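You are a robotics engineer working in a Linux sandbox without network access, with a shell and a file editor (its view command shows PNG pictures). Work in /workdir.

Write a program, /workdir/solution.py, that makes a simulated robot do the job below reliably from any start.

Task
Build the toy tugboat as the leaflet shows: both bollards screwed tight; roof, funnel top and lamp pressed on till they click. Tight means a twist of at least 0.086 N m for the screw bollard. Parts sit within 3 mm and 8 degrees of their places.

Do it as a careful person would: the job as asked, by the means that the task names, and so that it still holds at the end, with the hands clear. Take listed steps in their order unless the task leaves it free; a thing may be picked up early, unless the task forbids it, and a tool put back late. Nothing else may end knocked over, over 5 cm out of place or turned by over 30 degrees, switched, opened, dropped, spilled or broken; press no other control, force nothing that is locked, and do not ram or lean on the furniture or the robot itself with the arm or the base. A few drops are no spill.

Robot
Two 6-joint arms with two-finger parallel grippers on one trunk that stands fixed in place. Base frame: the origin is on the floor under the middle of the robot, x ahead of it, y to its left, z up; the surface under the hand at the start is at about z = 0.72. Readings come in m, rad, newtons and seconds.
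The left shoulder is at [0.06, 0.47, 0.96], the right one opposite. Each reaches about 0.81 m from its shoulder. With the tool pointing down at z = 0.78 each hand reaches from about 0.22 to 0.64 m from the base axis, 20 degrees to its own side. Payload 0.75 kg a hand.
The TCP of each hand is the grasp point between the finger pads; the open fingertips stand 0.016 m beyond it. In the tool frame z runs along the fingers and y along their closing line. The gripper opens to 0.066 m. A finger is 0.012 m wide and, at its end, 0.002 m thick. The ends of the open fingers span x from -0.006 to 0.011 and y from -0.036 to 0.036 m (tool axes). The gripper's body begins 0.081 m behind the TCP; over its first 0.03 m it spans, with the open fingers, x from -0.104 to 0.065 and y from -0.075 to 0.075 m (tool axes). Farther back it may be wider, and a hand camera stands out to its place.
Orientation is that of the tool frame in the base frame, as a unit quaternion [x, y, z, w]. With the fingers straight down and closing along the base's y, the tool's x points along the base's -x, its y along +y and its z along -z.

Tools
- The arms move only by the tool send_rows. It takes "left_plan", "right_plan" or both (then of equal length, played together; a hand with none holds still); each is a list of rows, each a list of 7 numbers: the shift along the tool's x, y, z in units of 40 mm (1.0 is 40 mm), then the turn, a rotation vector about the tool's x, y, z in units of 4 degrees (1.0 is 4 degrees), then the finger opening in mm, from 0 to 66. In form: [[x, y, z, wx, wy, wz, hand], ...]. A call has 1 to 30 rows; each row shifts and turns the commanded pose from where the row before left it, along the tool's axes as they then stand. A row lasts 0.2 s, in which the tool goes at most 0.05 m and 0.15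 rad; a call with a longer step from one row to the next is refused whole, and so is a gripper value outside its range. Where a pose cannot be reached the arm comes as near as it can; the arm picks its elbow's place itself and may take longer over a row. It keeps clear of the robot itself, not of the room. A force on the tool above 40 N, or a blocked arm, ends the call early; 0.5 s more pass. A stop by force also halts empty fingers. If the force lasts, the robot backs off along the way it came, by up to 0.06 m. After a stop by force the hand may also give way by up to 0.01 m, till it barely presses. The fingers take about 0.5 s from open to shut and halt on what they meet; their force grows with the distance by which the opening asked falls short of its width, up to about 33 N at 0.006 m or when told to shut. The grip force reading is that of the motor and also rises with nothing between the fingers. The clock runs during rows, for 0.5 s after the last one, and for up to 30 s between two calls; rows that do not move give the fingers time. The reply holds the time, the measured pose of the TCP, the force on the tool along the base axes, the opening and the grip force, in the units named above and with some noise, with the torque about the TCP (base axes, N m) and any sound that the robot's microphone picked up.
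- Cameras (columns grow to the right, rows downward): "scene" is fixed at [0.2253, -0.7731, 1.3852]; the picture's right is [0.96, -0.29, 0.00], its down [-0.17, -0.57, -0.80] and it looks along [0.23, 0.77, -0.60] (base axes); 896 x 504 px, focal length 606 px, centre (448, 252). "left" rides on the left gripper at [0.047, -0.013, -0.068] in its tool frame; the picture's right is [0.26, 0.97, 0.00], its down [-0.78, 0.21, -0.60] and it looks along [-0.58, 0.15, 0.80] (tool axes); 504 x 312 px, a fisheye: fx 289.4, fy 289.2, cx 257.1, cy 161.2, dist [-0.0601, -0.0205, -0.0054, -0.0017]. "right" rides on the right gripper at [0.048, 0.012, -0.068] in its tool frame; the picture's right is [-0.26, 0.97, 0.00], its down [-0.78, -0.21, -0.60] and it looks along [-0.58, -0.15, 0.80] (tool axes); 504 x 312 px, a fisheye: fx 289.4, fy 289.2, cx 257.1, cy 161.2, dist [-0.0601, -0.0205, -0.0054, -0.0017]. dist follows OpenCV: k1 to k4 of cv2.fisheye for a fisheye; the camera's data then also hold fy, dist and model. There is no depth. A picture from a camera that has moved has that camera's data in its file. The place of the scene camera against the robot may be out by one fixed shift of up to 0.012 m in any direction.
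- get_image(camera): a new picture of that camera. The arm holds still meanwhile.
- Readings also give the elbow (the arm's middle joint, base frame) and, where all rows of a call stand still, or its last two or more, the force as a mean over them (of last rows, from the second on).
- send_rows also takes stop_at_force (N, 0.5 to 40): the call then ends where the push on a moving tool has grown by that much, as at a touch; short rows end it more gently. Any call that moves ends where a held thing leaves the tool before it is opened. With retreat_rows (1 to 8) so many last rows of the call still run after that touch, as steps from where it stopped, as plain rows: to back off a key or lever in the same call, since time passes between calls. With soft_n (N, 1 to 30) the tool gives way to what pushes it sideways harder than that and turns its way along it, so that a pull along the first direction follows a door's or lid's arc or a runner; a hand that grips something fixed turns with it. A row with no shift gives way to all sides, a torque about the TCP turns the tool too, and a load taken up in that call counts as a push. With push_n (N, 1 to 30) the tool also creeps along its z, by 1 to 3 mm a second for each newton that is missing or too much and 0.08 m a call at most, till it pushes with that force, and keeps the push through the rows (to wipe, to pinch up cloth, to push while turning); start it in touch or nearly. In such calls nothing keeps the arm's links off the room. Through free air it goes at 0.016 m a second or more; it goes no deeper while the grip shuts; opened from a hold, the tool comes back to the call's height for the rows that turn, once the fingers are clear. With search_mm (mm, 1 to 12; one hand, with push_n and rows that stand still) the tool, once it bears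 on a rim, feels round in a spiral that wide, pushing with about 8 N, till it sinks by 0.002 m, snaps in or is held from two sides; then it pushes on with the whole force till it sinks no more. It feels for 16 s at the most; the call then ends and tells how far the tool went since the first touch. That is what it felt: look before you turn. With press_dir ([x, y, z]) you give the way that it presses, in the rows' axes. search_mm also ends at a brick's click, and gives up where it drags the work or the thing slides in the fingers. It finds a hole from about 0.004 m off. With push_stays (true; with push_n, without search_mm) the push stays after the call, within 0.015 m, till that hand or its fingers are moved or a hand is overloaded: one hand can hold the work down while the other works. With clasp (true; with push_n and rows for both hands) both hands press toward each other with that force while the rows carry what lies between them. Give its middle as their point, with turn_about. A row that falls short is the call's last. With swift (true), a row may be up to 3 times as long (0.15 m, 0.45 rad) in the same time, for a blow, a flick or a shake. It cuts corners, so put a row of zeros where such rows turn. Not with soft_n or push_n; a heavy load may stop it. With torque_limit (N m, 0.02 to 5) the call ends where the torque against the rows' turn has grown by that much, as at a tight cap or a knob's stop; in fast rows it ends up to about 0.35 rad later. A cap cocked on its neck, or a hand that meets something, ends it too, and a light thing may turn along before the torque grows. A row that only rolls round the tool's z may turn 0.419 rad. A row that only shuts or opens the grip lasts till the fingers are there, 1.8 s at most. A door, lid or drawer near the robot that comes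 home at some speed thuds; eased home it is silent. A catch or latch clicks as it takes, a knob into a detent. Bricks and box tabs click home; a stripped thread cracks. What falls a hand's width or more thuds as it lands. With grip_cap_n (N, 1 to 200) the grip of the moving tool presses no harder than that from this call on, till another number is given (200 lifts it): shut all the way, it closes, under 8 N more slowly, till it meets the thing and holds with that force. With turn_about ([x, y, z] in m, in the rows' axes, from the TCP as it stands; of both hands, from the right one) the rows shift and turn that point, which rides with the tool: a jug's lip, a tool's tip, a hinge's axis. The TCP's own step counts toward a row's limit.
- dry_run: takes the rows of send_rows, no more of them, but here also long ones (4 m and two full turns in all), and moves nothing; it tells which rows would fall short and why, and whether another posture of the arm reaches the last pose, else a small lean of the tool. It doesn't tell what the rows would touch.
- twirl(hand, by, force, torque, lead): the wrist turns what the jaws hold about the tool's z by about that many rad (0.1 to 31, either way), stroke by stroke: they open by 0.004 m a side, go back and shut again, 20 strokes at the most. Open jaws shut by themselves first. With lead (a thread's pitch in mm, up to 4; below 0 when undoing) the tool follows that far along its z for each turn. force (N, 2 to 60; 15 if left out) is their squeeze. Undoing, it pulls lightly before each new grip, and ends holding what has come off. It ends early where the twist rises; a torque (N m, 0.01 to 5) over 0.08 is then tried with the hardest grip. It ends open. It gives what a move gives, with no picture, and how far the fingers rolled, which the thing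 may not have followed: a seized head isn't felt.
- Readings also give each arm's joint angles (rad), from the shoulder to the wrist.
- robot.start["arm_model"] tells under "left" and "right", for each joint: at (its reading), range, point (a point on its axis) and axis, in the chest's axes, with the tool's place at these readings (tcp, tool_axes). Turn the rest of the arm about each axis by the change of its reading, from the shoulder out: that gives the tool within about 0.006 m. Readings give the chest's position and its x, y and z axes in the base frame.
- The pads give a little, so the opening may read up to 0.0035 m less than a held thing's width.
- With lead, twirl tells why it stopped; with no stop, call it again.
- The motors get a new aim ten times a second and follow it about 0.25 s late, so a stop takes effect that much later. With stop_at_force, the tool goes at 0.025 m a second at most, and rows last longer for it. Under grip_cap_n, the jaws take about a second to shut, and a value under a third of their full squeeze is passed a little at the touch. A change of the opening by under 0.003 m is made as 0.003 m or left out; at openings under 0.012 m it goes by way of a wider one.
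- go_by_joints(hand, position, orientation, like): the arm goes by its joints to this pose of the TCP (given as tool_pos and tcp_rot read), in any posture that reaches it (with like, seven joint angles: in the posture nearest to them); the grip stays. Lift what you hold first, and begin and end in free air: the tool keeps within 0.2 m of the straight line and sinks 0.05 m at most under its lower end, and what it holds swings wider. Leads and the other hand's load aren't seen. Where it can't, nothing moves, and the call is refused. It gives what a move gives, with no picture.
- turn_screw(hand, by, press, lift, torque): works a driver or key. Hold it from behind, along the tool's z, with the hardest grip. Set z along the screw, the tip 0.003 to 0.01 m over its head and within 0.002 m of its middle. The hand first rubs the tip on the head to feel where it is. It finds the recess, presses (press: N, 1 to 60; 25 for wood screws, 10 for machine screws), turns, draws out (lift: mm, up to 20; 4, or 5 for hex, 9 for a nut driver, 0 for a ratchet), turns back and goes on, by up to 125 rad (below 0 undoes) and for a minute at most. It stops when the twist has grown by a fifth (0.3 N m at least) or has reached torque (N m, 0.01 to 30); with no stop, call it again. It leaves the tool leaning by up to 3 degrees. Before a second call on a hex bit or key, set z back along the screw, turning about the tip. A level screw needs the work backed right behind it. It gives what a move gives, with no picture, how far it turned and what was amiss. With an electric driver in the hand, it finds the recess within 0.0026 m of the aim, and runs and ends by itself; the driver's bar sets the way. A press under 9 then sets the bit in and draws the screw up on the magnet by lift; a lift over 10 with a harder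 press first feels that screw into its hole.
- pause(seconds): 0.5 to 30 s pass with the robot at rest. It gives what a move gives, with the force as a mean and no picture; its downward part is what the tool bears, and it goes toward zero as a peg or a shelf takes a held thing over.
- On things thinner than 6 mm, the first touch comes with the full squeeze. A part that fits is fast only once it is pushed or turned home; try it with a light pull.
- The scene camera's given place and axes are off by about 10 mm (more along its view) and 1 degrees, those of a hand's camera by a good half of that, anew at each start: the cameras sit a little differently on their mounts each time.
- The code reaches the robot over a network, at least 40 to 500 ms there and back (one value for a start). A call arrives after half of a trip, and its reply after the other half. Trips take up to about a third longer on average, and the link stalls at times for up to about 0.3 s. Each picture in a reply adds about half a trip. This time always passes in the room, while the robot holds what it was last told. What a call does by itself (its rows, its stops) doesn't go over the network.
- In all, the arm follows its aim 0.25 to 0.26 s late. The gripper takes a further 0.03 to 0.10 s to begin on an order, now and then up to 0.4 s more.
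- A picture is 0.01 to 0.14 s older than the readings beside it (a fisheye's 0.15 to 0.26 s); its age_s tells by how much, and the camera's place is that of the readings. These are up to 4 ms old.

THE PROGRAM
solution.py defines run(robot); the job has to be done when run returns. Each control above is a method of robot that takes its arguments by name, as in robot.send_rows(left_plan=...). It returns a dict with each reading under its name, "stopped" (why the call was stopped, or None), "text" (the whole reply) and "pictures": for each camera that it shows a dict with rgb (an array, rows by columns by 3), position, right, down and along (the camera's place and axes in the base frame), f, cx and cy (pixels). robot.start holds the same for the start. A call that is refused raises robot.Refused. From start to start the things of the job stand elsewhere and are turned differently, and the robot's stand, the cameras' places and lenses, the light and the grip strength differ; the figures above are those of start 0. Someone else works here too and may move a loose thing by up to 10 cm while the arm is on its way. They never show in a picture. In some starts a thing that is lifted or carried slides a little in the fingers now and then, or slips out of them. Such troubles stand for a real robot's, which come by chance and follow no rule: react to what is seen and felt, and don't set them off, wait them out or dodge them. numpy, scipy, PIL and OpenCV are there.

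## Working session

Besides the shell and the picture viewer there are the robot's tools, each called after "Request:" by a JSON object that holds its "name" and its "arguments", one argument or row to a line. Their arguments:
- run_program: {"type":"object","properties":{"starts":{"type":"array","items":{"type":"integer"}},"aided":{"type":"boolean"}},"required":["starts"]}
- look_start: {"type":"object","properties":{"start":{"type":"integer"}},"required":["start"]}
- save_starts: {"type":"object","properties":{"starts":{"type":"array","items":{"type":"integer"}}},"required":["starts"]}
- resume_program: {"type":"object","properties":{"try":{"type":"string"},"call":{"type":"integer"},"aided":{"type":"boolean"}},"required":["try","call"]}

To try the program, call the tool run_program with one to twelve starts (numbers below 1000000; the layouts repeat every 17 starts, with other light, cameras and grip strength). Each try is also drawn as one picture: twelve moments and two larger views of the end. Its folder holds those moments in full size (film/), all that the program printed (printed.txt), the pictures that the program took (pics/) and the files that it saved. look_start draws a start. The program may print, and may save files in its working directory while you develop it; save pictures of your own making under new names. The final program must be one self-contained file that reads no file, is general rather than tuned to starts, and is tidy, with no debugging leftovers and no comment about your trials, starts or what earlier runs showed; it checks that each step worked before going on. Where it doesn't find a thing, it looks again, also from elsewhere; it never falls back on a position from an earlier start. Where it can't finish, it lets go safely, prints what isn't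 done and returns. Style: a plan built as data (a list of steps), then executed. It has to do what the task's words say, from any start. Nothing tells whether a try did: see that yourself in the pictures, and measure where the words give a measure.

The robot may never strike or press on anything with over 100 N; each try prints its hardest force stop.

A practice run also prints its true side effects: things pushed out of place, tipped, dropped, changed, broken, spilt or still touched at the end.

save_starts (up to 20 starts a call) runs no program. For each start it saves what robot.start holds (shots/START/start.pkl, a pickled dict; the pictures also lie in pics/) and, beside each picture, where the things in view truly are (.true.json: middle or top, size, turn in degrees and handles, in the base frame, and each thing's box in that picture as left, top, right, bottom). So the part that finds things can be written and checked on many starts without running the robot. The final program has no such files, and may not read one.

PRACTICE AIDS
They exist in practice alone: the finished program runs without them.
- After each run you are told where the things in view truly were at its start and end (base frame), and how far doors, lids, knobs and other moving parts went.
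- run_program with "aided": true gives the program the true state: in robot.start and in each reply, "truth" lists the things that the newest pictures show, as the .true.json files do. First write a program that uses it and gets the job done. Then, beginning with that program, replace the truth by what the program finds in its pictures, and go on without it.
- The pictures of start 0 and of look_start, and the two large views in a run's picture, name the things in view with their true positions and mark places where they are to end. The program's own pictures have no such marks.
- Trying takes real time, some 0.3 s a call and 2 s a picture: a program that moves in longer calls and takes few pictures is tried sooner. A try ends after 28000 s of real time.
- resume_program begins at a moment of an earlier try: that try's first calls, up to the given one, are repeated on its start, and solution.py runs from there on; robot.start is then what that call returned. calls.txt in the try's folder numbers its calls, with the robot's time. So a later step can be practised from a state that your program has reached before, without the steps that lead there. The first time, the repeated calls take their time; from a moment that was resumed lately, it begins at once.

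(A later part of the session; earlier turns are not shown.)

```bash
cd /workdir && wc -l src/*.py src/head.txt && cat src/head.txt && cat src/geo.py && cat src/arm.py
```

```text
   295 src/arm.py
   236 src/bench.py
   258 src/geo.py
   165 src/job.py
   213 src/parts.py
   249 src/plan.py
   313 src/scene.py
   156 src/space.py
    37 src/steps.py
   174 src/vis.py
   380 src/work.py
     6 src/head.txt
  2482 total
"""Builds the toy tugboat.

The hands' cameras survey the table: models of the parts are fitted to the pictures, which also calibrates the arms.
Then the list STEPS is worked through. Each part is gripped, lowered into its seat, screwed or pressed if that is asked,
and looked at in its place. A step that goes wrong is taken up anew from a fresh look.
"""
import cv2
import numpy as np
from scipy.spatial.transform import Rotation

# ---------------------------------------------------------------- rigid motions

MM = 0.001
UP = np.array([0.0, 0.0, 1.0])


def rot_x(a):
    c, s = np.cos(a), np.sin(a)
    return np.array([[1, 0, 0], [0, c, -s], [0, s, c]])


def rot_y(a):
    c, s = np.cos(a), np.sin(a)
    return np.array([[c, 0, s], [0, 1, 0], [-s, 0, c]])


def rot_z(a):
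    c, s = np.cos(a), np.sin(a)
    return np.array([[c, -s, 0], [s, c, 0], [0, 0, 1]])


def rot_of(vector):
    return cv2.Rodrigues(np.asarray(vector, float))[0]


def vector_of(rot):
    skew = np.array([rot[2, 1] - rot[1, 2], rot[0, 2] - rot[2, 0], rot[1, 0] - rot[0, 1]]) / 2
    sine, cosine = np.linalg.norm(skew), (np.trace(rot) - 1) / 2
    if cosine < -0.9:
        return Rotation.from_matrix(rot).as_rotvec()
    return skew * (np.arctan2(sine, cosine) / sine if sine > 1e-12 else 1.0)


def frame(position=(0, 0, 0), rot=None):
    pose = np.eye(4)
    pose[:3, 3] = position
    if rot is not None:
        pose[:3, :3] = rot
    return pose


def frames(positions, rots):
    poses = np.tile(np.eye(4), (len(rots), 1, 1))
    poses[:, :3, :3], poses[:, :3, 3] = rots, positions
    return poses


def inverse(pose):
    return frame(-pose[:3, :3].T @ pose[:3, 3], pose[:3, :3].T)


def carry(pose, points):
    return np.asarray(points) @ pose[:3, :3].T + pose[:3, 3]


def nudge(step):
    """The pose of a shift (first three numbers) and a turn (last three)."""
    return frame(step[:3], rot_of(step[3:6]))


def step_of(pose):
    return np.concatenate([pose[:3, 3], vector_of(pose[:3, :3])])


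def shifted(pose, by):
    return frame(pose[:3, 3] + by, pose[:3, :3])


def spun(pose, angle, about):
    """A pose turned about the upright line through a point."""
    return frame(about, rot_z(angle)) @ shifted(pose, -about)


def unit(vectors):
    vectors = np.asarray(vectors, float)
    return vectors / np.maximum(np.linalg.norm(vectors, axis=-1, keepdims=True), 1e-12)


def wrap(angle, period=2 * np.pi):
    return (angle + period / 2) % period - period / 2


def heading(pose):
    return np.arctan2(pose[1, 0], pose[0, 0])


def lean(pose):
    return np.arccos(np.clip(pose[2, 2], -1, 1))


def cross(a, b):
    return np.stack([a[..., 1] * b[..., 2] - a[..., 2] * b[..., 1], a[..., 2] * b[..., 0] - a[..., 0] * b[..., 2],
                     a[..., 0] * b[..., 1] - a[..., 1] * b[..., 0]], -1)


# ---------------------------------------------------------------- shapes

class Shape:
    """A rigid body made of coloured four-cornered faces; it is built in millimetres."""

    def __init__(self):
        self.vertices, self.quads, self.colours, self.smooth, self.marks = [], [], [], [], []

    def loft(self, rings, colours, caps=(True, True), smooth=False):
        """Skin a sequence of counter-clockwise rings of points, given from the bottom up."""
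        count, base = len(rings[0]), len(self.vertices)
        if not isinstance(colours, list):
            colours = [colours] * max(len(rings) - 1, 1)
        for ring in rings:
            self.vertices.extend(ring)
        for k in range(len(rings) - 1):
            low, high = base + k * count, base + (k + 1) * count
            for i in range(count):
                j = (i + 1) % count
                self._face([low + i, low + j, high + j, high + i], colours[k], smooth)
        if caps[0]:
            self._fan([base + i for i in range(count)][::-1], colours[0])
        if caps[1]:
            self._fan([base + (len(rings) - 1) * count + i for i in range(count)], colours[-1])
        return self

    def _face(self, quad, colour, smooth=False):
        self.quads.append(quad)
        self.colours.append(colour)
        self.smooth.append(smooth)

    def _fan(self, loop, colour):
        for i in range(1, len(loop) - 1, 2):
            self._face([loop[0], loop[i], loop[i + 1], loop[min(i + 2, len(loop) - 1)]], colour)

    def prism(self, outline, low, high, colour, at=None):
        rings = [np.column_stack([outline, np.full(len(outline), z)]) for z in (low, high)]
        return self.loft(rings if at is None else [carry(at, ring) for ring in rings], colour)

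    def box(self, x, y, z, colour, at=None):
        return self.prism([(x[0], y[0]), (x[1], y[0]), (x[1], y[1]), (x[0], y[1])], z[0], z[1], colour, at)

    def turned(self, profile, colours, at=None, caps=(True, True), sides=24, smooth=False):
        """A body of revolution about z, from (radius, height) pairs."""
        angles = np.arange(sides) * 2 * np.pi / sides
        grow = 1 + (np.pi / sides) ** 2 / 3
        rings = [np.column_stack([r * grow * np.cos(angles), r * grow * np.sin(angles), np.full(sides, z)])
                 for r, z in profile]
        return self.loft(rings if at is None else [carry(at, ring) for ring in rings], colours, caps, smooth)

    def tube(self, inner, outer, low, high, colour, at=None):
        profile = [(inner, low), (outer, low), (outer, high), (inner, high), (inner, low)]
        return self.turned(profile, colour, at, caps=(False, False))

    def patch(self, outline, at, colour):
        """A flat print on the plane z = 0 of the frame `at`."""
        return self.loft([carry(at, np.column_stack([outline, np.full(len(outline), 0.03)]))], colour, (False, True))

    def done(self):
        self.vertices = np.array(self.vertices, float) * MM
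        self.quads, self.smooth = np.array(self.quads), np.array(self.smooth)
        self.paints = np.array([HUE_OF.get(c, -1) for c in self.colours])
        self.colours = np.array([PAINTS[c] for c in self.colours], np.float32)
        corners = self.vertices[self.quads]
        self.normals = unit(cross(corners[:, 2] - corners[:, 0], corners[:, 3] - corners[:, 1]))
        self.low, self.high = self.vertices.min(0), self.vertices.max(0)
        self.middle = (self.low + self.high) / 2
        self.radius = np.linalg.norm(self.vertices - self.middle, axis=1).max()
        twin = np.unique(np.round(self.vertices, 7), axis=0, return_index=True, return_inverse=True)
        same = twin[1][twin[2].ravel()]
        faces_at = {}
        for face, quad in enumerate(same[self.quads]):
            for a, b in zip(quad, np.roll(quad, -1)):
                if a != b:
                    faces_at.setdefault((min(a, b), max(a, b)), []).append(face)
        self.edges = np.array(list(faces_at))
        self.beside = np.array([(faces[0], faces[-1]) for faces in faces_at.values()])
        a, b = self.beside.T
        bent = (self.normals[a] * self.normals[b]).sum(1) < np.cos(np.radians(28))
        self.sharp = (a == b) | (bent & ~(self.smooth[a] & self.smooth[b])) | (self.colours[a] != self.colours[b]).any(1)
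        return self

    def skin(self, spacing):
        """Points all over the surface, about `spacing` apart."""
        points = []
        for a, b, c, d in self.vertices[self.quads]:
            u, v = (np.linspace(0, 1, int(max(np.linalg.norm(p - q), np.linalg.norm(r - s)) / spacing + 1.8))[:, None, None]
                    for p, q, r, s in ((a, b, d, c), (a, d, b, c)))
            near, far = a + (b - a) * u, d + (c - d) * u
            points.append((near + (far - near) * v.reshape(1, -1, 1)).reshape(-1, 3))
        points = np.concatenate(points)
        return points[np.unique(np.round(points / (0.7 * spacing)), axis=0, return_index=True)[1]]

    def cast(self, eye, rays):
        """Distance and face of the first hit of each ray from `eye` (inf and -1 for none)."""
        depth, which = np.full(len(rays), np.inf), np.full(len(rays), -1)
        towards = self.middle - eye
        along = rays @ towards
        near = np.flatnonzero((towards @ towards - np.maximum(along, 0) ** 2) < self.radius ** 2 * 1.01)
        corners = self.vertices[self.quads] - eye
        offset = (corners[:, 0] * self.normals).sum(1)
        front = np.flatnonzero(offset < 0)
        if not len(near) or not len(front):
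            return depth, which
        corners = corners[front]
        walls = unit(cross(np.roll(corners, -1, 1), corners)).astype(np.float32).transpose(1, 2, 0)
        for start in range(0, len(near), 4000):
            chunk = near[start:start + 4000]
            some = rays[chunk].astype(np.float32)
            inside = some @ walls[0] >= -1e-6
            for wall in walls[1:]:
                inside &= some @ wall >= -1e-6
            ray, face = np.nonzero(inside)
            ray, face = chunk[ray], front[face]
            reach = offset[face] / np.minimum((rays[ray] * self.normals[face]).sum(1), -1e-9)
            order = np.argsort(-reach)
            depth[ray[order]], which[ray[order]] = reach[order], face[order]
        return depth, which

    def outline(self, eye, spacing):
        """Points on the creases and contours that face `eye`, `spacing` radians apart, as (edge, fraction)."""
        front = ((eye - self.vertices[self.quads[:, 0]]) * self.normals).sum(1) > 0
        a, b = front[self.beside.T]
        shown = np.flatnonzero((self.sharp & (a | b)) | (a != b))
        ends = self.vertices[self.edges[shown]] - eye
        span = np.linalg.norm(unit(ends[:, 0]) - unit(ends[:, 1]), axis=1) / spacing
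        total = np.cumsum(span)
        marks = np.arange(0.5, total[-1], 1.0) if len(total) else np.zeros(0)
        index = np.searchsorted(total, marks)
        return shown[index], 1 - (total[index] - marks) / np.maximum(span[index], 1e-9)

    def on_edges(self, edge, fraction):
        a, b = self.vertices[self.edges[edge, 0]], self.vertices[self.edges[edge, 1]]
        return a + (b - a) * fraction[:, None], unit(b - a)


PAINTS = {
    "red": (175, 45, 48), "tan": (205, 175, 120), "white": (215, 210, 205), "blue": (62, 105, 180),
    "yellow": (220, 180, 40), "black": (52, 50, 52), "steel": (125, 125, 130), "brown": (110, 72, 48),
    "orange": (225, 115, 45), "amber": (235, 160, 65), "green": (75, 150, 60), "teal": (68, 108, 108),
    "glass": (40, 75, 95), "table": (200, 196, 192), "finger": (36, 35, 35), "hoop": (35, 35, 35),
    "hole": (45, 55, 55), "brass": (170, 135, 55),
}


# How each paint shows in a picture that is balanced on the board: mean and spread of the
# log brightness, of log red over green and of log blue over green.
HUES = {
    "teal": (4.53, 0.24, -0.42, 0.06, 0.0, 0.035), "red": (4.15, 0.45, 0.95, 0.33, 0.0, 0.07),
    "tan": (4.95, 0.3, 0.04, 0.05, -0.36, 0.07), "white": (5.2, 0.28, -0.11, 0.04, -0.04, 0.03),
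    "steel": (4.92, 0.17, -0.135, 0.04, 0.0, 0.028), "black": (4.0, 0.36, -0.13, 0.08, -0.01, 0.04),
    "brown": (4.3, 0.25, 0.2, 0.07, -0.29, 0.08), "orange": (4.75, 0.32, 0.4, 0.14, -0.65, 0.22),
    "yellow": (4.5, 0.45, 0.07, 0.06, -1.3, 0.38), "blue": (4.4, 0.45, -0.55, 0.14, 0.42, 0.09),
    "green": (4.15, 0.45, -0.6, 0.14, -0.68, 0.22),
}
HUE_OF = {name: k for k, name in enumerate(HUES)}
HUE_OF["amber"] = HUE_OF["orange"]
ALIKE = np.eye(len(HUES), dtype=np.float32)
ALIKE[3:5, 3:5] = (1, 0.3), (0.8, 1.2)
from vis import *
# ---------------------------------------------------------------- the arms

SHOULDERS = {"left": (0.06, 0.47, 0.96), "right": (0.06, -0.47, 0.96)}
MOUNTS = {"left": (0.0475, -0.0126, -0.0674, -0.5443, -0.4190, 1.2634),
          "right": (0.0475, 0.0126, -0.0672, -0.4489, -0.5820, 1.7590)}
UPPER_ARM, FOREARM, HAND = np.array([0.06, 0.0, 0.3]), 0.3, 0.1998
TOOL_AXES = np.array([[0.0, 0, 1], [0, 1, 0], [-1, 0, 0]])
JOINT_LOW = np.array([-2.9, -1.5, 0.36, -2.4, 0.26, -2.95])
JOINT_HIGH = np.array([2.9, 1.235, 2.75, 2.4, 2.1, 2.95])
AIM_HIGH = np.array([3.0, 1.212, 3.0, 3.0, 2.18, 3.03])
COMPLIANCE = 1 / np.array([260.0, 380, 330, 110, 55, 15])
GOING_ON, TURNING_BACK = np.array([0.3, 0.06, 0.1]), np.array([6.0, 9, 9])
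JIGGLE = np.outer([1, -0.8, 0.55, -0.35, 0], [0, 0, 0, 0.016, 0.016, 0.024])
SWELLING = np.array([0.45, 0.6, 0.7, 0.8, 0.9, 1, 1, 1, 1, 0.85, 0.65, 0.45, 0.25, 0])
WIDE_OPEN = 66 * MM
ROW_UNITS = np.repeat([40 * MM, np.radians(4)], 3)


def linkage(joints):
    """Axes and pivots of the six joints and the tool's pose, all seen from the shoulder."""
    waist = rot_z(joints[0])
    upper = waist @ rot_y(joints[1])
    fore = upper @ rot_y(joints[2] - np.pi / 2)
    cuff = fore @ rot_x(joints[3]) @ rot_y(joints[4])
    elbow = upper @ UPPER_ARM
    wrist = elbow + fore[:, 0] * FOREARM
    axes = np.array([UP, waist[:, 1], waist[:, 1], fore[:, 0], cuff[:, 1], cuff[:, 0]])
    pivots = np.array([np.zeros(3), np.zeros(3), elbow, wrist, wrist, wrist])
    return axes, pivots, frame(wrist + cuff[:, 0] * HAND, cuff @ rot_x(joints[5]) @ TOOL_AXES)


def jacobian(joints, point=(0, 0, 0)):
    """Shift of a point of the tool and turn of the tool for each joint, in the shoulder's axes."""
    axes, pivots, tool = linkage(joints)
    return np.hstack([cross(axes, carry(tool, point) - pivots), axes]).T


def joints_for(tool):
    """Joint angles for one or many tool poses seen from the shoulder; nan where the arm is too short."""
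    x, y, z = tool[..., :3, 0], tool[..., :3, 1], tool[..., :3, 2]
    wrist = tool[..., :3, 3] - z * HAND
    waist, out, up = np.arctan2(wrist[..., 1], wrist[..., 0]), np.hypot(wrist[..., 0], wrist[..., 1]), wrist[..., 2]
    upper, span = np.linalg.norm(UPPER_ARM), np.hypot(out, up)
    cosine = (upper ** 2 + span ** 2 - FOREARM ** 2) / (2 * upper * span)
    rise = np.arctan2(out, up) - np.arccos(np.where(np.abs(cosine) <= 1, cosine, np.nan))
    shoulder = rise - np.arctan2(UPPER_ARM[0], UPPER_ARM[2])
    dip = np.arctan2(out - upper * np.sin(rise), up - upper * np.cos(rise))
    ahead = np.stack([np.cos(waist) * np.sin(dip), np.sin(waist) * np.sin(dip), np.cos(dip)], -1)
    aside = np.stack([-np.sin(waist), np.cos(waist), 0 * waist], -1)
    roll = np.arctan2((aside * z).sum(-1), -(cross(ahead, aside) * z).sum(-1))
    bend = np.arccos(np.clip((ahead * z).sum(-1), -1, 1))
    twist = np.arctan2((ahead * y).sum(-1), -(ahead * x).sum(-1))
    return np.stack([waist, shoulder, dip - shoulder, roll, bend, twist], -1)


def tool_turn(yaw, tilt):
    """The tool pointing down and tilted toward the heading `yaw`, with its camera behind."""
    return rot_z(yaw) @ rot_y(-tilt) @ np.diag([-1.0, 1, -1])


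def eased(count):
    """Fractions of a move that starts and ends gently."""
    speed = np.minimum(np.minimum(np.arange(count) + 0.6, 0.5 * np.arange(count)[::-1] + 0.2), 1.6)
    return np.cumsum(speed) / speed.sum()


def note(*a): pass  #DEV


class Setback(Exception):
    """Something did not work, and the step has to be taken up anew."""


class Arm:
    """One arm with its calibration. It makes up for the lag that friction gives each joint."""

    def __init__(self, link, side):
        self.link, self.side, self.mirror = link, side, 1 if side == "right" else -1
        self.shoulder = frame(SHOULDERS[side])
        self.nominal_mount = nudge(np.array(MOUNTS[side]))
        self.base, self.zero, self.mount, self.trim = self.shoulder.copy(), np.zeros(6), self.nominal_mount.copy(), np.eye(4)
        self.grip, self.board_colour = WIDE_OPEN, np.array(PAINTS["teal"], float)
        self.way, self.learnt, self.shakes, self.shunned = np.zeros(6), np.zeros((2, 6)), 0, []
        self.read(link.reply)
        self.aim = self.joints.copy()
        self.rest = self.joints_at(frame((0.33, -0.47 * self.mirror, 1.0), tool_turn(0, 0)))

    def read(self, reply):
        side, mirror = self.side, self.mirror
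        self.angles = np.array(reply[f"{side}_joint angles"])[[0, 1, 3, 4, 5, 6]] * (mirror, 1, 1, mirror, 1, mirror)
        self.joints = self.fused(frame(reply[f"{side}_tool_pos"], Rotation.from_quat(reply[f"{side}_tcp_rot"]).as_matrix()))
        self.opening = reply[f"{side}_opening"]
        self.force = np.array(reply[f"{side}_force"])
        self.twist = np.array(reply[f"{side}_ft_torque"]) @ -linkage(self.joints)[2][:3, 2]

    def fused(self, reading):
        """The joint angles that agree best with both the coarse joint readings and a reading of the tool's pose."""
        tool, read = linkage(self.angles)[2], inverse(self.shoulder) @ reading
        miss = np.concatenate([read[:3, 3] - tool[:3, 3], vector_of(read[:3, :3] @ tool[:3, :3].T)])
        weight = np.repeat([1 / 0.05, 1 / 1.2], 3)
        slope = jacobian(self.angles) * weight[:, None]
        return self.angles + np.linalg.solve(slope.T @ slope + np.eye(6) / 1.5 ** 2, slope.T @ (miss * weight))

    def photograph(self):
        picture = Picture(self.link.robot.get_image(camera=self.side)["pictures"][self.side])
        self.joints = self.fused(picture.given @ inverse(self.nominal_mount))
        return picture

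    def pose_at(self, joints):
        return self.trim @ self.base @ linkage(joints + self.zero)[2]

    @property
    def pose(self):
        return self.pose_at(self.joints)

    def joints_at(self, pose):
        return joints_for(inverse(self.trim @ self.base) @ pose) - self.zero

    def reaches(self, pose):
        joints = self.joints_at(pose)
        return ((joints > JOINT_LOW) & (joints < JOINT_HIGH)).all(-1)

    def bearing(self, point):
        return np.arctan2(*(point - self.base[:3, 3])[1::-1])

    def lag(self, joints, way):
        """How far each joint comes to rest from its aim after moving the given way."""
        pivots = linkage(joints)[1]
        outward = np.array([np.cos(joints[0]), np.sin(joints[0]), 0])
        load = max((7.4 * pivots[2] + 12.3 * pivots[3]) @ outward + 0.3, 2.0)
        rising = np.array([-4.8, 0.8 * load, 0.5, -3.0, -3.0, -6.0]) * 1e-3 + self.learnt[0]
        falling = np.array([4.8, 4.2 * load, 23.0, 3.5, 4.5, 6.0]) * 1e-3 + self.learnt[1]
        return (rising + falling) / 2 + way * (rising - falling) / 2

    def send(self, aims, **options):
        """Play a series of aims for the joints, one a row."""
        def step_between(first, second):
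            return step_of(inverse(linkage(first)[2]) @ linkage(second)[2])

        stops = [self.aim]
        for aim in np.minimum(aims, AIM_HIGH):
            step = step_between(stops[-1], aim)
            count = int(max(np.linalg.norm(step[:3]) / 0.046, np.linalg.norm(step[3:]) / 0.14)) + 1
            stops.extend(np.linspace(stops[-1], aim, count + 1)[1:])
        for start in range(0, len(stops) - 1, 30):
            some = stops[start:start + 31]
            rows = [[*(step_between(a, b) / ROW_UNITS).tolist(), self.grip / MM] for a, b in zip(some, some[1:])]
            reply = self.link.call("send_rows", **{f"{self.side}_plan": rows}, **options)
            self.aim = some[-1]
            trouble = reply["stopped"] or next((key for key in reply if "out of reach" in key), None)
            if trouble:
                self.aim, self.way = self.joints.copy(), np.zeros(6)
                raise Setback(f"the {self.side} arm was stopped: {trouble}")

    def follow(self, path, free=True, settle=0, **options):
        """Take the joints through a path, one point a row, and wait some rows. Only moves in free air teach the lag."""
        start, held, aim, aims = self.joints, self.joints.copy(), self.aim.copy(), []
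        for k, joints in enumerate(path):
            ahead = path[min(k + 1, len(path) - 1)] - held
            turning = (ahead * self.way <= 0) & (np.abs(ahead) > np.array([1, 2, 3, 1, 1, 2]) * 1e-3)
            self.way = np.where(turning, np.sign(ahead), self.way)
            moving = turning | ((joints - held) * self.way > 1e-5)
            held = np.where(moving, joints, held)
            aim = np.where(moving, joints - self.lag(joints, self.way), aim)
            aims.append(aim)
        self.send(aims + [aim] * settle, **options)
        if free:
            miss = np.clip(self.joints - self.aim - self.lag(self.joints, self.way), -0.01, 0.01)
            moved = np.abs(held - start) > 1e-3
            for row, way in enumerate((1, -1)):
                self.learnt[row] = np.clip(self.learnt[row] + 0.4 * miss * (moved & (self.way == way)), -0.015, 0.015)

    def rows_along(self, way, pace=1.0):
        """Rows of a move through a series of joint angles."""
        poses = [linkage(joints)[2] for joints in way]
        steps = np.array([step_of(inverse(a) @ b) for a, b in zip(poses, poses[1:])])
        gone = np.append(0, np.cumsum(np.max([np.linalg.norm(steps[:, :3], axis=1) / 0.038, np.linalg.norm(steps[:, 3:], axis=1) / 0.13,
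                                              np.abs(np.diff(way, axis=0)).max(1) / 0.2], 0) + 1e-9))
        marks = eased(int(gone[-1] / pace + 2.8)) * gone[-1]
        return np.column_stack([np.interp(marks, gone, angles) for angles in way.T])

    def path_to(self, start, goal, pace=1.0):
        """Rows of a move that is straight in the joints."""
        return self.rows_along(np.linspace(start, goal, 5), pace)

    def lines(self, *goals, pace=1.0):
        """Rows of straight moves of the tool from where it is through some poses."""
        poses = []
        for first, goal in zip((self.pose, *goals), goals):
            turn, shift = vector_of(first[:3, :3].T @ goal[:3, :3]), goal[:3, 3] - first[:3, 3]
            length = max(np.linalg.norm(shift) / 0.02, np.linalg.norm(turn) / 0.1)
            if length > 0.03 or not poses:
                poses += [frame(first[:3, 3] + shift * part, first[:3, :3] @ rot_of(turn * part)) for part in eased(int(length / pace + 2.6))]
        path = self.joints_at(np.array(poses))
        if not ((path > JOINT_LOW - 0.1) & (path < JOINT_HIGH + 0.06)).all():
            raise Setback(f"the {self.side} arm cannot follow its line")
        return path

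    def offset(self, goal, marks):
        """How far some points of the tool are from where they are in `goal`: sideways at most, and upward on average."""
        miss = carry(self.pose, marks) - carry(goal, marks)
        return np.hypot(miss[:, 0], miss[:, 1]).max(), miss[:, 2].mean()

    def steer(self, goal, marks, drop=0.0, circle=0.0):
        """A small, exact move that brings the marks over their places in `goal` and lowers them by `drop`.

        The big joints rather go on the way they last went, as far as their stops allow. The wrist does the rest, with a jiggle
        that beats its friction or, to feel for a hole, in circles of some radius."""
        axes, pose, joints = (self.trim @ self.base)[:3, :3], self.pose, self.joints + self.zero
        slopes = [np.kron(np.eye(2), axes) @ jacobian(joints, mark) for mark in marks]
        across, upward = 1 / np.sqrt(len(marks)), 0.4 if drop else 0.15
        slope = np.vstack([across * each[:2] for each in slopes] + [upward * np.mean(slopes, 0)[2], 0.012 * slopes[0][3:]])
        miss = np.concatenate([0.7 * across * (carry(goal, marks) - carry(pose, marks))[:, :2].ravel(), [-upward * drop],
                               0.012 * vector_of(goal[:3, :3] @ pose[:3, :3].T)])
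        choices = []
        for big in np.ndindex(2, 2, 2):
            some = slope * (*big, 1, 1, 1)
            step = np.linalg.solve(some.T @ some + 1e-5 * np.eye(6), some.T @ miss)
            toll = np.where((step * self.way)[:3] > 0, GOING_ON, TURNING_BACK) @ big
            toll += 20 * (np.mean(slopes, 0)[2] @ step > -drop / 2 and drop > 0)
            toll += 1000 * (step[1] > max(AIM_HIGH[1] + 0.01 - self.joints[1], 0))
            choices.append((np.linalg.norm(slope @ step - miss) ** 2 + toll * MM ** 2, step))
        step = min(choices, key=lambda choice: choice[0])[1]
        way = np.where(step == 0, self.way, np.sign(step)) * (1, 1, 1, 0, 0, 0)
        start = self.aim + self.lag(self.joints, self.way) - self.lag(self.joints, way)
        self.way, self.shakes = way, self.shakes + 1
        wobble = JIGGLE * (-1) ** self.shakes
        if circle:
            turn = np.arange(len(SWELLING)) * 0.42 * np.pi + self.shakes
            roll = np.sin(turn) / max(np.sin(joints[4]), 0.45)
            wobble = np.column_stack([np.zeros((len(turn), 3)), roll, np.cos(turn), 1.5 * np.cos(0.7 * turn) - roll * np.cos(joints[4])])
            wobble *= SWELLING[:, None] * circle / HAND
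        self.send(start + step * np.minimum(np.arange(1, len(wobble) + 1) / 2, 1)[:, None] + wobble)

    def push(self, pose, point, force):
        """Push a point of the tool straight down with some force, keeping it over its place in `pose`."""
        joints = self.joints_at(shifted(pose, UP * self.offset(pose, point[None])[1]))
        torque = jacobian(joints + self.zero, point)[2] * -force
        self.way = np.sign(torque) * (np.abs(torque) > 0.03 * force)
        aim = joints + COMPLIANCE * torque - self.lag(joints, self.way)
        self.send([(self.aim + aim) / 2, aim, aim, aim])

    def turn(self, poses, limit):
        """Go through some poses; tells whether a twist of `limit` stopped the hand on the way."""
        try:
            self.follow(self.joints_at(poses), free=False, torque_limit=limit)
        except Setback as stop:
            note('      stop', str(stop))  #DEV
            if "torque" not in str(stop):
                raise
            return True
        return False

    def ease_off(self):
        """Stop pushing, and stay in place."""
        self.way = np.zeros(6)
        self.send([self.joints - self.lag(self.joints, self.way)] * 2)

    def set_grip(self, opening, rows=1, **options):
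        opening = float(np.clip(opening, 0, WIDE_OPEN))
        if opening != self.grip or options:
            self.grip = opening
            self.send([self.aim] * rows, **options)

    def get_in_step(self):
        """Tell the arm its aim outright, so that the rows that follow start from a known pose."""
        aim = self.joints - self.lag(self.joints, np.zeros(6))
        pose = self.shoulder @ linkage(aim)[2]
        try:
            reply = self.link.call("go_by_joints", hand=self.side, position=pose[:3, 3].tolist(),
                                   orientation=Rotation.from_matrix(pose[:3, :3]).as_quat().tolist(),
                                   like=self.link.reply[f"{self.side}_joint angles"])
        except Setback as trouble:
            note('!! sync refused', str(trouble))  #DEV
            return
        self.aim, self.way = self.joints.copy() if reply["stopped"] else aim, np.zeros(6)


class Link:
    """The line to the robot; every reply updates both arms, and the clicks that are heard are counted."""

    def __init__(self, robot):
        self.robot, self.reply, self.clicks = robot, robot.start, 0
        self.arms = [Arm(self, side) for side in ("right", "left")]

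    def call(self, name, **arguments):
        try:
            self.reply = getattr(self.robot, name)(**arguments)
        except self.robot.Refused as refusal:
            raise Setback(f"the robot refused a move: {refusal}")
        self.clicks += any(sound in str(self.reply.get("heard")) for sound in ("snap", "click"))
        for arm in self.arms:
            arm.read(self.reply)
        return self.reply
```

```bash
cd /workdir && cat src/parts.py && cat src/space.py
```

```text
from arm import *
# ---------------------------------------------------------------- the kit (millimetres; x points to the bow)

BOARD_TOP, TABLE_TOP = 0.728, 0.7205
QUARTER = np.pi / 2
ROUND = 24
PAD = np.array([3.6, 0.0, 12.9]) * MM
TILTS = np.radians([*range(-130, -60, 10), *range(-60, 61, 5), *range(70, 131, 10)])


def spot(x=0.0, y=0.0, z=0.0, rot=None):
    return frame((x, y, z), rot)


def mirrored(half):
    return np.array([(x, -y) for x, y in half] + list(half[::-1]))


def oblong(length, width):
    return mirrored([(-length, width), (length, width)])


def polygon(radius, sides=20):
    angles = (np.arange(sides) + 0.5) * 2 * np.pi / sides
    return radius * np.column_stack([np.cos(angles), np.sin(angles)])


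def level(outline, z):
    return np.column_stack([outline, np.full(len(outline), z)])


def inset(outline, by):
    inward = unit(np.roll(outline, -1, 0) - outline)[:, ::-1] * (-1, 1)
    before = np.roll(inward, 1, 0)
    return outline + by * (inward + before) / (1 + (inward * before).sum(1))[:, None]


def wall(quarter, out, along=0.0, z=0.0):
    """A frame on an upright wall that faces so many quarter turns from the bow."""
    return frame(rot=rot_z(quarter * QUARTER)) @ spot(out, along, z, np.array([[0, 0, 1.0], [1, 0, 0], [0, 1, 0]]))


STUDS, HOLES, POCKETS = (-109.5, 104.0), (-109.0, 105.0), (-45.6, 19.3)
RIM, FLOOR, DECK, CABIN, HOUSE, ROOF, RING = 43.4, 18.2, 5.9, 35.3, 30.1, 10.6, 13.6
POST, CUP, PEG, FORK = -26.1, (71.1, 29.0), (-75.8, 35.2), (-165.6, 0.0, 35.6)


def hull_shape():
    rim = mirrored([(-135.3, 48.1), (-117.0, 57.3), (26.8, 57.3), (63.1, 52.9), (93.2, 43.1), (118.2, 26.5), (133.5, 7.4)])
    shape = Shape().loft([level(rim * (0.894, 0.786), 0), level(rim, RIM), level(inset(rim, 4.2), RIM),
                          level(inset(rim, 7.1), FLOOR)], "red")
    for x in STUDS:
        shape.turned([(6.9, FLOOR), (6.9, 43.8)], "red", spot(x))
        shape.turned([(4.0, 43.8), (4.0, 62.0), (3.0, 63.9)], "white", spot(x))
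    for x in POCKETS:
        walls = ((17.7, FLOOR), (17.7, 22.6), (14.8, 22.6), (14.8, FLOOR))
        shape.loft([level(oblong(half, half) + (x, 0), z) for half, z in walls], "red", (False, False))
    for y in ((-31.4, -23.7), (23.7, 31.4)):
        shape.box((-177.4, -130.3), y, (22.0, 32.1), "red")
        shape.box((-177.4, -169.9), y, (32.1, 42.3), "red").box((-161.3, -153.8), y, (32.1, 42.3), "red")
    return shape


def deck_shape():
    rim = mirrored([(-135.1, 48.2), (-119.2, 57.7), (27.9, 57.7), (64.8, 53.1), (95.1, 43.0), (120.0, 26.0), (135.1, 7.0)])
    shape = Shape().prism(rim, 0, DECK, "tan").box((-45.0, 45.3), (-23.1, 23.1), (DECK, 18.5), "tan")
    for x in HOLES:
        shape.patch(polygon(4.56), spot(x, 0, DECK), "hole")
    for side in (-1, 1):
        shape.turned([(6.87, DECK), (6.87, 17.0)], "tan", spot(PEG[0], side * PEG[1]))
        shape.tube(10.46, 13.45, DECK, 12.3, "tan", spot(CUP[0], side * CUP[1]))
    return shape


def cabin_shape():
    shape = Shape().loft([level(oblong(49.85, 27.85), z) for z in (0, 14.4, CABIN)], ["blue", "white"])
    shape.box((10.8, 43.1), (-19.1, 19.1), (CABIN, 42.5), "white")
    shape.turned([(5.75, CABIN), (5.75, 77.6), (4.5, 77.6), (4.5, 85.3), (3.0, 86.8)], "white", spot(POST))
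    for quarter in (1, 3):
        for along in (-33.9, -11.3, 11.3, 33.9):
            shape.patch(polygon(5.87), wall(quarter, 27.85, along, 24.85), "glass")
    return shape


def house_shape():
    shape = Shape().box((-21, 21), (-23.9, 23.9), (0, HOUSE), "yellow").box((-18.4, 18.4), (-21.35, 21.35), (HOUSE, 35.4), "yellow")
    for quarter in range(4):
        out, middle, half = (23.9, 9.25, 7.57) if quarter % 2 else (21.0, 10.6, 8.65)
        for along in (-middle, middle):
            shape.patch(oblong(half, 6.05), wall(quarter, out, along, 21.9), "glass")
    return shape


def life_ring_shape():
    corners = ((12.8, 3.2), (12.8, 8.3), (11.2, 8.3), (11.2, 3.2))
    profile = [(r + 3.2 * np.sin(a), z - 3.2 * np.cos(a))
               for k, (r, z) in enumerate(corners) for a in (k + np.array([0, 0.5, 1])) * QUARTER]
    return Shape().turned(profile + profile[:1], "orange", caps=(False, False), smooth=True)


def lamp_shape():
    dome = [(7.27, 8.7)] + [(7.27 * np.cos(a), 13.1 + 7.3 * np.sin(a)) for a in np.linspace(0, 1.4, 6)]
    return Shape().turned([(7.1, 0), (7.1, 8.7)], "orange").turned(dome, "amber", smooth=True)


def wheel_shape():
    shape, axle = Shape(), spot(rot=rot_x(QUARTER))
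    for low in (-22.6, 19.4):
        shape.prism(polygon(25.0, 8), low, low + 3.2, "yellow", axle)
    for low in (-32.8, 22.6):
        shape.turned([(3.5, low), (3.5, low + 10.2)], "white", axle)
    for k in range(4):
        shape.box((-24.5, 24.5), (-19.4, 19.4), (-1, 1), "yellow", spot(rot=rot_y((k + 0.5) * np.pi / 4)))
    return shape


def finger_shape(side):
    """A finger in the tool's frame, with the hand shut."""
    rings = []
    for z, front in ((-81, 19.2), (-59, 19.1), (-57, 23.6), (-54, 25.8), (-51, 27.0), (-48, 27.1), (-45, 26.4),
                     (-42, 24.2), (-38, 19.3), (15.88, 8.55)):
        back = 15.8 - z
        low, inner, outer = -1.36 - 0.358 * min(back, 68), 0.1 * min(back, 73) - 0.05, 1.81 + 0.442 * back if z > -40 else 27.07
        near, far = sorted((side * inner, side * outer))
        rings.append(np.array([(low, near, z), (front, near, z), (front, far, z), (low, far, z)]))
    return Shape().loft(rings, "finger").done()


FINGERS = {side: finger_shape(side) for side in (-1, 1)}


class Pinch:
    """Where a part may be held: the point between the pads, the width there, and the headings of the closing line.

    Without headings the part is held end to end."""

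    def __init__(self, point, width, headings=(0,), toll=0.0):
        self.point, self.width, self.toll = np.array(point) * MM, width * MM, toll
        turns = [tool_turn(yaw, tilt) for yaw in np.radians(headings) for tilt in TILTS] or [rot_x(QUARTER), rot_x(-QUARTER)]
        self.tools = [frame(self.point, turn if len(headings) else turn @ tool_turn(0, 0)) @ frame(-PAD) for turn in turns]


class Kind:
    """A sort of part: its shape, how often it repeats in a turn, its pinches and the ways it can lie."""

    def __init__(self, name, shape, repeats=1, pinches=(), tumbles=(), flips=False, rolls=False, hollow=0.0):
        self.name, self.shape, self.repeats, self.pinches, self.hollow = name, shape.done(), repeats, pinches, hollow * MM
        self.turns_that_count = np.array([1, not rolls, repeats != ROUND])
        self.twins = [frame(rot=rot_z(k * 2 * np.pi / repeats)) for k in range(repeats)]
        if flips:
            self.twins += [twin @ frame(UP * self.shape.high[2], rot_x(np.pi)) for twin in self.twins]
        self.rests = [frame(-UP * (self.shape.vertices @ turn[2]).min(), turn) for turn in (np.eye(3), *tumbles)]


class Part:
    def __init__(self, kind, pose):
        self.kind, self.shape, self.pose, self.fitted = kind, kind.shape, pose, False

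    @property
    def middle(self):
        return carry(self.pose, self.shape.middle)

    @property
    def top(self):
        return carry(self.pose, self.shape.vertices)[:, 2].max()

    @property
    def upright(self):
        return min(lean(self.pose @ twin) for twin in self.kind.twins) < 0.4

    def misfit(self, seat):
        """How far the part is beside and above a seat, and by what angle it is turned from it."""
        miss = self.middle - carry(seat, self.shape.middle)
        turns = [vector_of((inverse(seat @ twin) @ self.pose)[:3, :3]) for twin in self.kind.twins]
        return np.hypot(*miss[:2]), miss[2], np.linalg.norm(min(turns, key=np.linalg.norm) * self.kind.turns_that_count)


ON_SIDE, ON_EDGE, OVER = rot_y(QUARTER), rot_x(QUARTER), rot_y(np.pi)
ANY_WAY = range(0, 360, 15)

BOARD = Kind("board", Shape().box((-349.2, 349.2), (-179.1, 179.1), (-7.6, 0), "teal"), 2)
HULL = Kind("hull", hull_shape())
DECK_PLATE = Kind("deck", deck_shape(), 1, [Pinch((x, 0, 13), 46.2, (0, 180), toll) for x, toll in ((-6, 0), (-28, 3), (16, 3), (30, 6))])
WEIGHT = Kind("ballast weight", Shape().box((-13.85, 13.85), (-13.85, 13.85), (0, 19.3), "steel"), 4,
              [Pinch((0, 0, 13.5), 27.7)], [ON_SIDE], True)
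BOLLARD = Kind("bollard", Shape().turned([(8.5, 0), (8.5, 7.45), (12.57, 7.45), (12.57, 17.8), (8.6, 19), (2, 20)], "black"),
               ROUND, [Pinch((0, 0, 12.8), 25.1)], [ON_SIDE, OVER])
BARREL = Kind("barrel", Shape().turned([(9.7, z) for z in (0, 7.3, 9.9, 17.6, 20.2, 27.5)],
                                       ["brown", "hoop", "brown", "hoop", "brown"]),
              ROUND, [Pinch((0, 0, 17), 19.4)], [ON_SIDE], True)
LIFE_RING = Kind("life ring", life_ring_shape(), ROUND, [Pinch((0, 0, 7.5), 32.0)], [], True, hollow=8.0)
CABIN_BOX = Kind("cabin", cabin_shape(), 1, [Pinch((0, 0, 24), 55.7, (0, 180)), Pinch((POST, 0, 56), 11.5, ANY_WAY, 3.0)],
                 [ON_EDGE, ON_EDGE.T])
RED_RING, WHITE_RING = (Kind(f"{paint} funnel ring", Shape().tube(6.5, 14.8, 0, RING, paint), ROUND,
                             [Pinch((0, 0, 8.5), 29.6)], [ON_SIDE], True, hollow=6.5) for paint in ("red", "white"))
FUNNEL_TOP = Kind("funnel top", Shape().turned([(15.77, 0), (15.77, 16.6), (12.5, 16.6), (12.5, 12.4)], "black"),
                  ROUND, [Pinch((0, 0, 9), 31.5)], [ON_SIDE, OVER], hollow=12.5)
WHEELHOUSE = Kind("wheelhouse", house_shape(), 2, [Pinch((0, 0, 21), 47.8), Pinch((0, 0, 21), 42.0, (90,))], [ON_SIDE, ON_EDGE, OVER])
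ROOF_PLATE = Kind("roof", Shape().box((-22.8, 22.8), (-25.75, 25.75), (0, ROOF), "blue").tube(7.3, 10.6, ROOF, 22.3, "blue"), 2,
                  [Pinch((0, 0, 7.5), 51.5), Pinch((0, 0, 7.5), 45.6, (90,)), Pinch((0, 0, 17.5), 21.2, ANY_WAY[:12], 3.0)],
                  [OVER, ON_SIDE, ON_EDGE])
MAST = Kind("mast", Shape().turned([(7, 0), (7, 26), (3.64, 26), (3.64, 57.2), (2.24, 57.2), (2.24, 65.2), (1, 66.7)], "white"),
            ROUND, [Pinch((0, 0, 19.5), 14.0)], [ON_SIDE])
PENNANT = Kind("pennant", Shape().tube(4.15, 7, 0, 17.6, "green").prism([(6.5, 0.3), (31.7, 9), (6.5, 17.5)], -1, 1, "green",
                                                                      spot(rot=ON_EDGE)),
               1, [Pinch((0, 0, 9.5), 14.0, (0, 180)), Pinch((0, 0, 9.5), 14.0, (-30, -15, 15, 30, 150, 165, 195, 210), 1.0),
                   Pinch((0, 0, 13.5), 14.0, (-45, -30, 0, 30, 45, 135, 150, 180, 210, 225), 3.0)],
               [rot_y(0.19) @ ON_EDGE], True)
LAMP = Kind("lamp", lamp_shape(), ROUND, [Pinch((0, 0, 9.5), 14.4), Pinch((0, 0, 10.2), 20.3, (), 4.0)], [ON_SIDE])
WHEEL = Kind("paddle wheel", wheel_shape(), 2, [Pinch((0, 0, 15), 45.2)], rolls=True)

KIT = [CABIN_BOX, WHEEL, WHEELHOUSE, ROOF_PLATE, WEIGHT, WEIGHT, FUNNEL_TOP, RED_RING, RED_RING, WHITE_RING, LIFE_RING,
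       LIFE_RING, BARREL, BARREL, BOLLARD, BOLLARD, MAST, PENNANT, LAMP]
from parts import *
# ---------------------------------------------------------------- free space

GAZE = unit([0.0, -0.33, 1.0])
MARGINS = ((0, 0.2), (1, 0.4), (2, 0.6), (4, 0.8), (7, 0.8), (12, 12.0))
AMPLE = len(MARGINS)
STAND_FRONT, STAND_TOP, CLIMB = 0.183, 0.84, 1.5
HAND_BOXES = (((-28, 28), (-79, 79), (-115, -78)), ((-110, -20), (-29, 29), (-140, -84)),
              ((20, 70), (-5, 31), (-112, -62)), ((-35, 35), (-35, 35), (-230, -115)))
KNUCKLE = ((-30, 29), (6, 30), (-81, -37))
FINGER_POINTS, KNUCKLE_POINTS = FINGERS[1].skin(3 * MM), Shape().box(*KNUCKLE, "finger").done().skin(9 * MM)
FINGER_POINTS = FINGER_POINTS[FINGER_POINTS[:, 2] > -0.04]
PALM_POINTS = np.concatenate([Shape().box(*box, "finger").done().skin(10 * MM) for box in HAND_BOXES])


def paired(points, opening):
    one = points + (0, opening / 2, 0)
    return np.concatenate([one, one * (1, -1, 1)])


def palm_points(arm, opening):
    return np.concatenate([PALM_POINTS * (1, arm.mirror, 1), paired(KNUCKLE_POINTS, opening)])


def hand_points(arm, opening):
    return np.concatenate([palm_points(arm, opening), paired(FINGER_POINTS, opening)])


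def lifted(poses, by):
    return poses + frame(UP * by) - np.eye(4)


def height_map(parts, corner, cells, cell, floor):
    top = np.full(cells, floor, np.float32)
    faces = [carry(part.pose, part.shape.vertices)[part.shape.quads[part.shape.normals @ part.pose[2, :3] > 0.02]] for part in parts]
    for face in sorted((face for some in faces for face in some), key=lambda face: face[:, 2].max()):
        cv2.fillConvexPoly(top, np.round((face[:, :2] - corner)[:, ::-1] / cell * 16).astype(np.int32), float(face[:, 2].max()), shift=4)
    return top


class Ground:
    """Height maps of all that stands on the table, each with a wider margin than the one before."""

    def __init__(self, parts, back_wall=(1, 0), floor=TABLE_TOP, corner=(0.1, -0.6), size=(800, 1200)):
        self.corner, self.size, self.floor = np.array(corner), np.array(size), floor
        top = height_map(parts, self.corner, size, MM, floor)
        beyond = corner[0] + np.arange(size[0]) * MM - back_wall[0]
        behind = np.abs(corner[1] + np.arange(size[1]) * MM - back_wall[1]) < 0.3
        top = np.maximum(top, floor + np.clip(1.75 * beyond, 0, 0.33)[:, None] * behind).astype(np.float32)
        if floor == TABLE_TOP:
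            top[:int((STAND_FRONT - corner[0]) / MM)] = STAND_TOP
        maps, grown = [], 0
        for across, above in MARGINS:
            top = cv2.dilate(top, cv2.getStructuringElement(cv2.MORPH_ELLIPSE, (2 * (across - grown) + 1,) * 2))
            maps.append((top + np.float32(above * MM - floor)).astype(np.float16))
            grown = across
        self.maps = np.stack(maps, -1).reshape(-1, AMPLE)

    def cells(self, points):
        cell = np.clip(((points[..., :2] - self.corner) / MM + 0.5).astype(int), 0, self.size - 1)
        return cell[..., 0] * self.size[1] + cell[..., 1]

    def room(self, poses, points):
        """For each pose, how many of the margins the points keep; 0 is a collision."""
        kept = np.zeros(len(poses), int)
        for start in range(0, len(poses), 100):
            some = poses[start:start + 100]
            placed = points @ some[:, :3, :3].transpose(0, 2, 1) + (some[:, None, :3, 3] - UP * self.floor)
            cells, kept[start:start + 100] = self.cells(placed), AMPLE
            pose, point = np.nonzero(self.maps[cells, -1] > placed[..., 2])
            np.minimum.at(kept, start + pose, (self.maps[cells[pose, point]] <= placed[pose, point, 2:]).sum(1))
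        return kept

    def depth(self, poses, points):
        """For each pose, by how much it has to rise for the points to keep the widest margin."""
        placed = points @ poses[:, :3, :3].transpose(0, 2, 1) + (poses[:, None, :3, 3] - UP * self.floor)
        return (self.maps[self.cells(placed), -1] - placed[..., 2]).max(1)

    def hides(self, target, eyes):
        """Whether something stands between a point and each of the eyes."""
        line = target + unit(eyes - target)[:, None] * np.arange(0.025, 0.12, 0.003)[:, None]
        return (self.maps[self.cells(line), 2] > line[..., 2] - self.floor).any(1)


def raised(arm, joints, height):
    """The joints that hold the tool at a height, drawn toward the shoulder as far as the reach demands."""
    pose = arm.pose_at(joints)
    lift, inward = max(height - pose[2, 3], 0), unit((arm.base[:3, 3] - pose[:3, 3]) * (1, 1, 0))
    for ease, back in ((ease, back) for ease in (1, 0.7, 0.4, 0) for back in np.arange(0, 0.6 * lift + MM, 0.005)):
        turn = rot_of(vector_of(tool_turn(heading(pose) + np.pi, 0) @ pose[:3, :3].T) * (1 - ease))
        high = frame(pose[:3, 3] + UP * lift + inward * back, turn @ pose[:3, :3])
        if arm.reaches(high) and np.abs(arm.joints_at(high) - joints).max() < 1.5:
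            return arm.joints_at(high)
    return joints


def route(arm, ground, goal, points):
    """A series of joint angles that takes the points, which ride with the tool, up, across and down to the goal."""
    start, best = arm.joints, None
    ends = [arm.pose_at(start), arm.pose_at(goal)]
    tight = ground.room(np.array(ends), points)
    for lift in (None, 0.0, 0.025, 0.05, 0.08, 0.12, 0.17, 0.23):
        stops = [start, goal]
        if lift is not None:
            stops[1:1] = [raised(arm, joints, max(end[2, 3] for end in ends) + lift) for joints in stops]
        poses = np.array([arm.pose_at(joints) for a, b in zip(stops, stops[1:])
                          for joints in np.linspace(a, b, int(np.abs(b - a).max() / 0.025) + 2)])
        due = np.full(len(poses), AMPLE)
        for end, room in zip(ends, tight):
            if room < AMPLE:
                due = np.minimum(due, room + np.linalg.norm(poses[:, :3, 3] - end[:3, 3], axis=1) // 0.012)
        short = np.maximum(due - ground.room(poses, points), 0).max()
        if best is None or short < best[0]:
            best = short, stops
        if short == 0:
            break
    if best[0] > 2:
        raise Setback(f"the {arm.side} arm has no free way")
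    return [start] + [stop for before, stop in zip(best[1], best[1][1:]) if np.abs(stop - before).max() > 1e-4]


def low_route(arm, ground, goal, points):
    """Rows that carry a load to the goal no higher than the things on the way demand, or None if the arm cannot follow."""
    joints = np.linspace(arm.joints, goal, 60)
    poses = np.array([arm.pose_at(each) for each in joints])
    height, gone = poses[:, 2, 3], np.append(0, np.cumsum(np.linalg.norm(np.diff(poses[:, :2, 3], axis=0), axis=1)))
    least = height + ground.depth(poses, points)
    least = np.maximum(least + np.minimum(np.minimum(gone, gone[-1] - gone) / 3, 8 * MM), min(height[0], height[-1]))
    least[[0, -1]] = np.maximum(least[[0, -1]], height[[0, -1]])
    least = (least - CLIMB * np.abs(gone[:, None] - gone)).max(1)
    least = np.minimum(np.maximum.accumulate(least), np.maximum.accumulate(least[::-1])[::-1])
    poses[:, 2, 3] = least
    way = np.vstack([joints[0], arm.joints_at(poses), goal])
    if not arm.reaches(poses).all() or np.abs(np.diff(way[1:-1], axis=0)).max() > 0.25:
        return None
    return arm.rows_along(way, 0.7)


def viewpoint(arm, ground, target, distance, taken=(), slant=0.45):
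    """Joint angles from which the hand's camera sees a point well, and from another side than the eyes in `taken`."""
    ahead, poses = arm.bearing(target), []
    for yaw, tilt in ((ahead + yaw, tilt) for yaw in np.radians(range(-150, 151, 15)) for tilt in np.radians(range(-40, 41, 10))):
        turn = tool_turn(yaw, tilt)
        poses.append(frame(target - turn @ carry(arm.mount, GAZE * distance), turn))
    poses = np.array(poses)
    poses = poses[arm.reaches(poses)]
    poses = poses[ground.room(lifted(poses, -0.015), hand_points(arm, WIDE_OPEN)) == AMPLE]
    if not len(poses):
        return None
    eyes, joints = (poses @ arm.mount)[:, :3, 3], arm.joints_at(poses)
    sights = unit(eyes - target)
    cost = 4 * (np.arccos(sights[:, 2]) - slant) ** 2 + 0.25 * np.abs(joints - arm.joints).max(1) + 3 * ground.hides(target, eyes)
    cost += 0.3 * np.maximum(0.6 - joints[:, [2, 4]], 0).sum(1) / 0.3 + 0.1 * np.abs(joints[:, 5])
    for eye in taken:
        cost += 1.5 * np.exp(-0.5 * (np.linalg.norm(sights - unit(eye - target), axis=1) / 0.35) ** 2)
    return joints[cost.argmin()]
```

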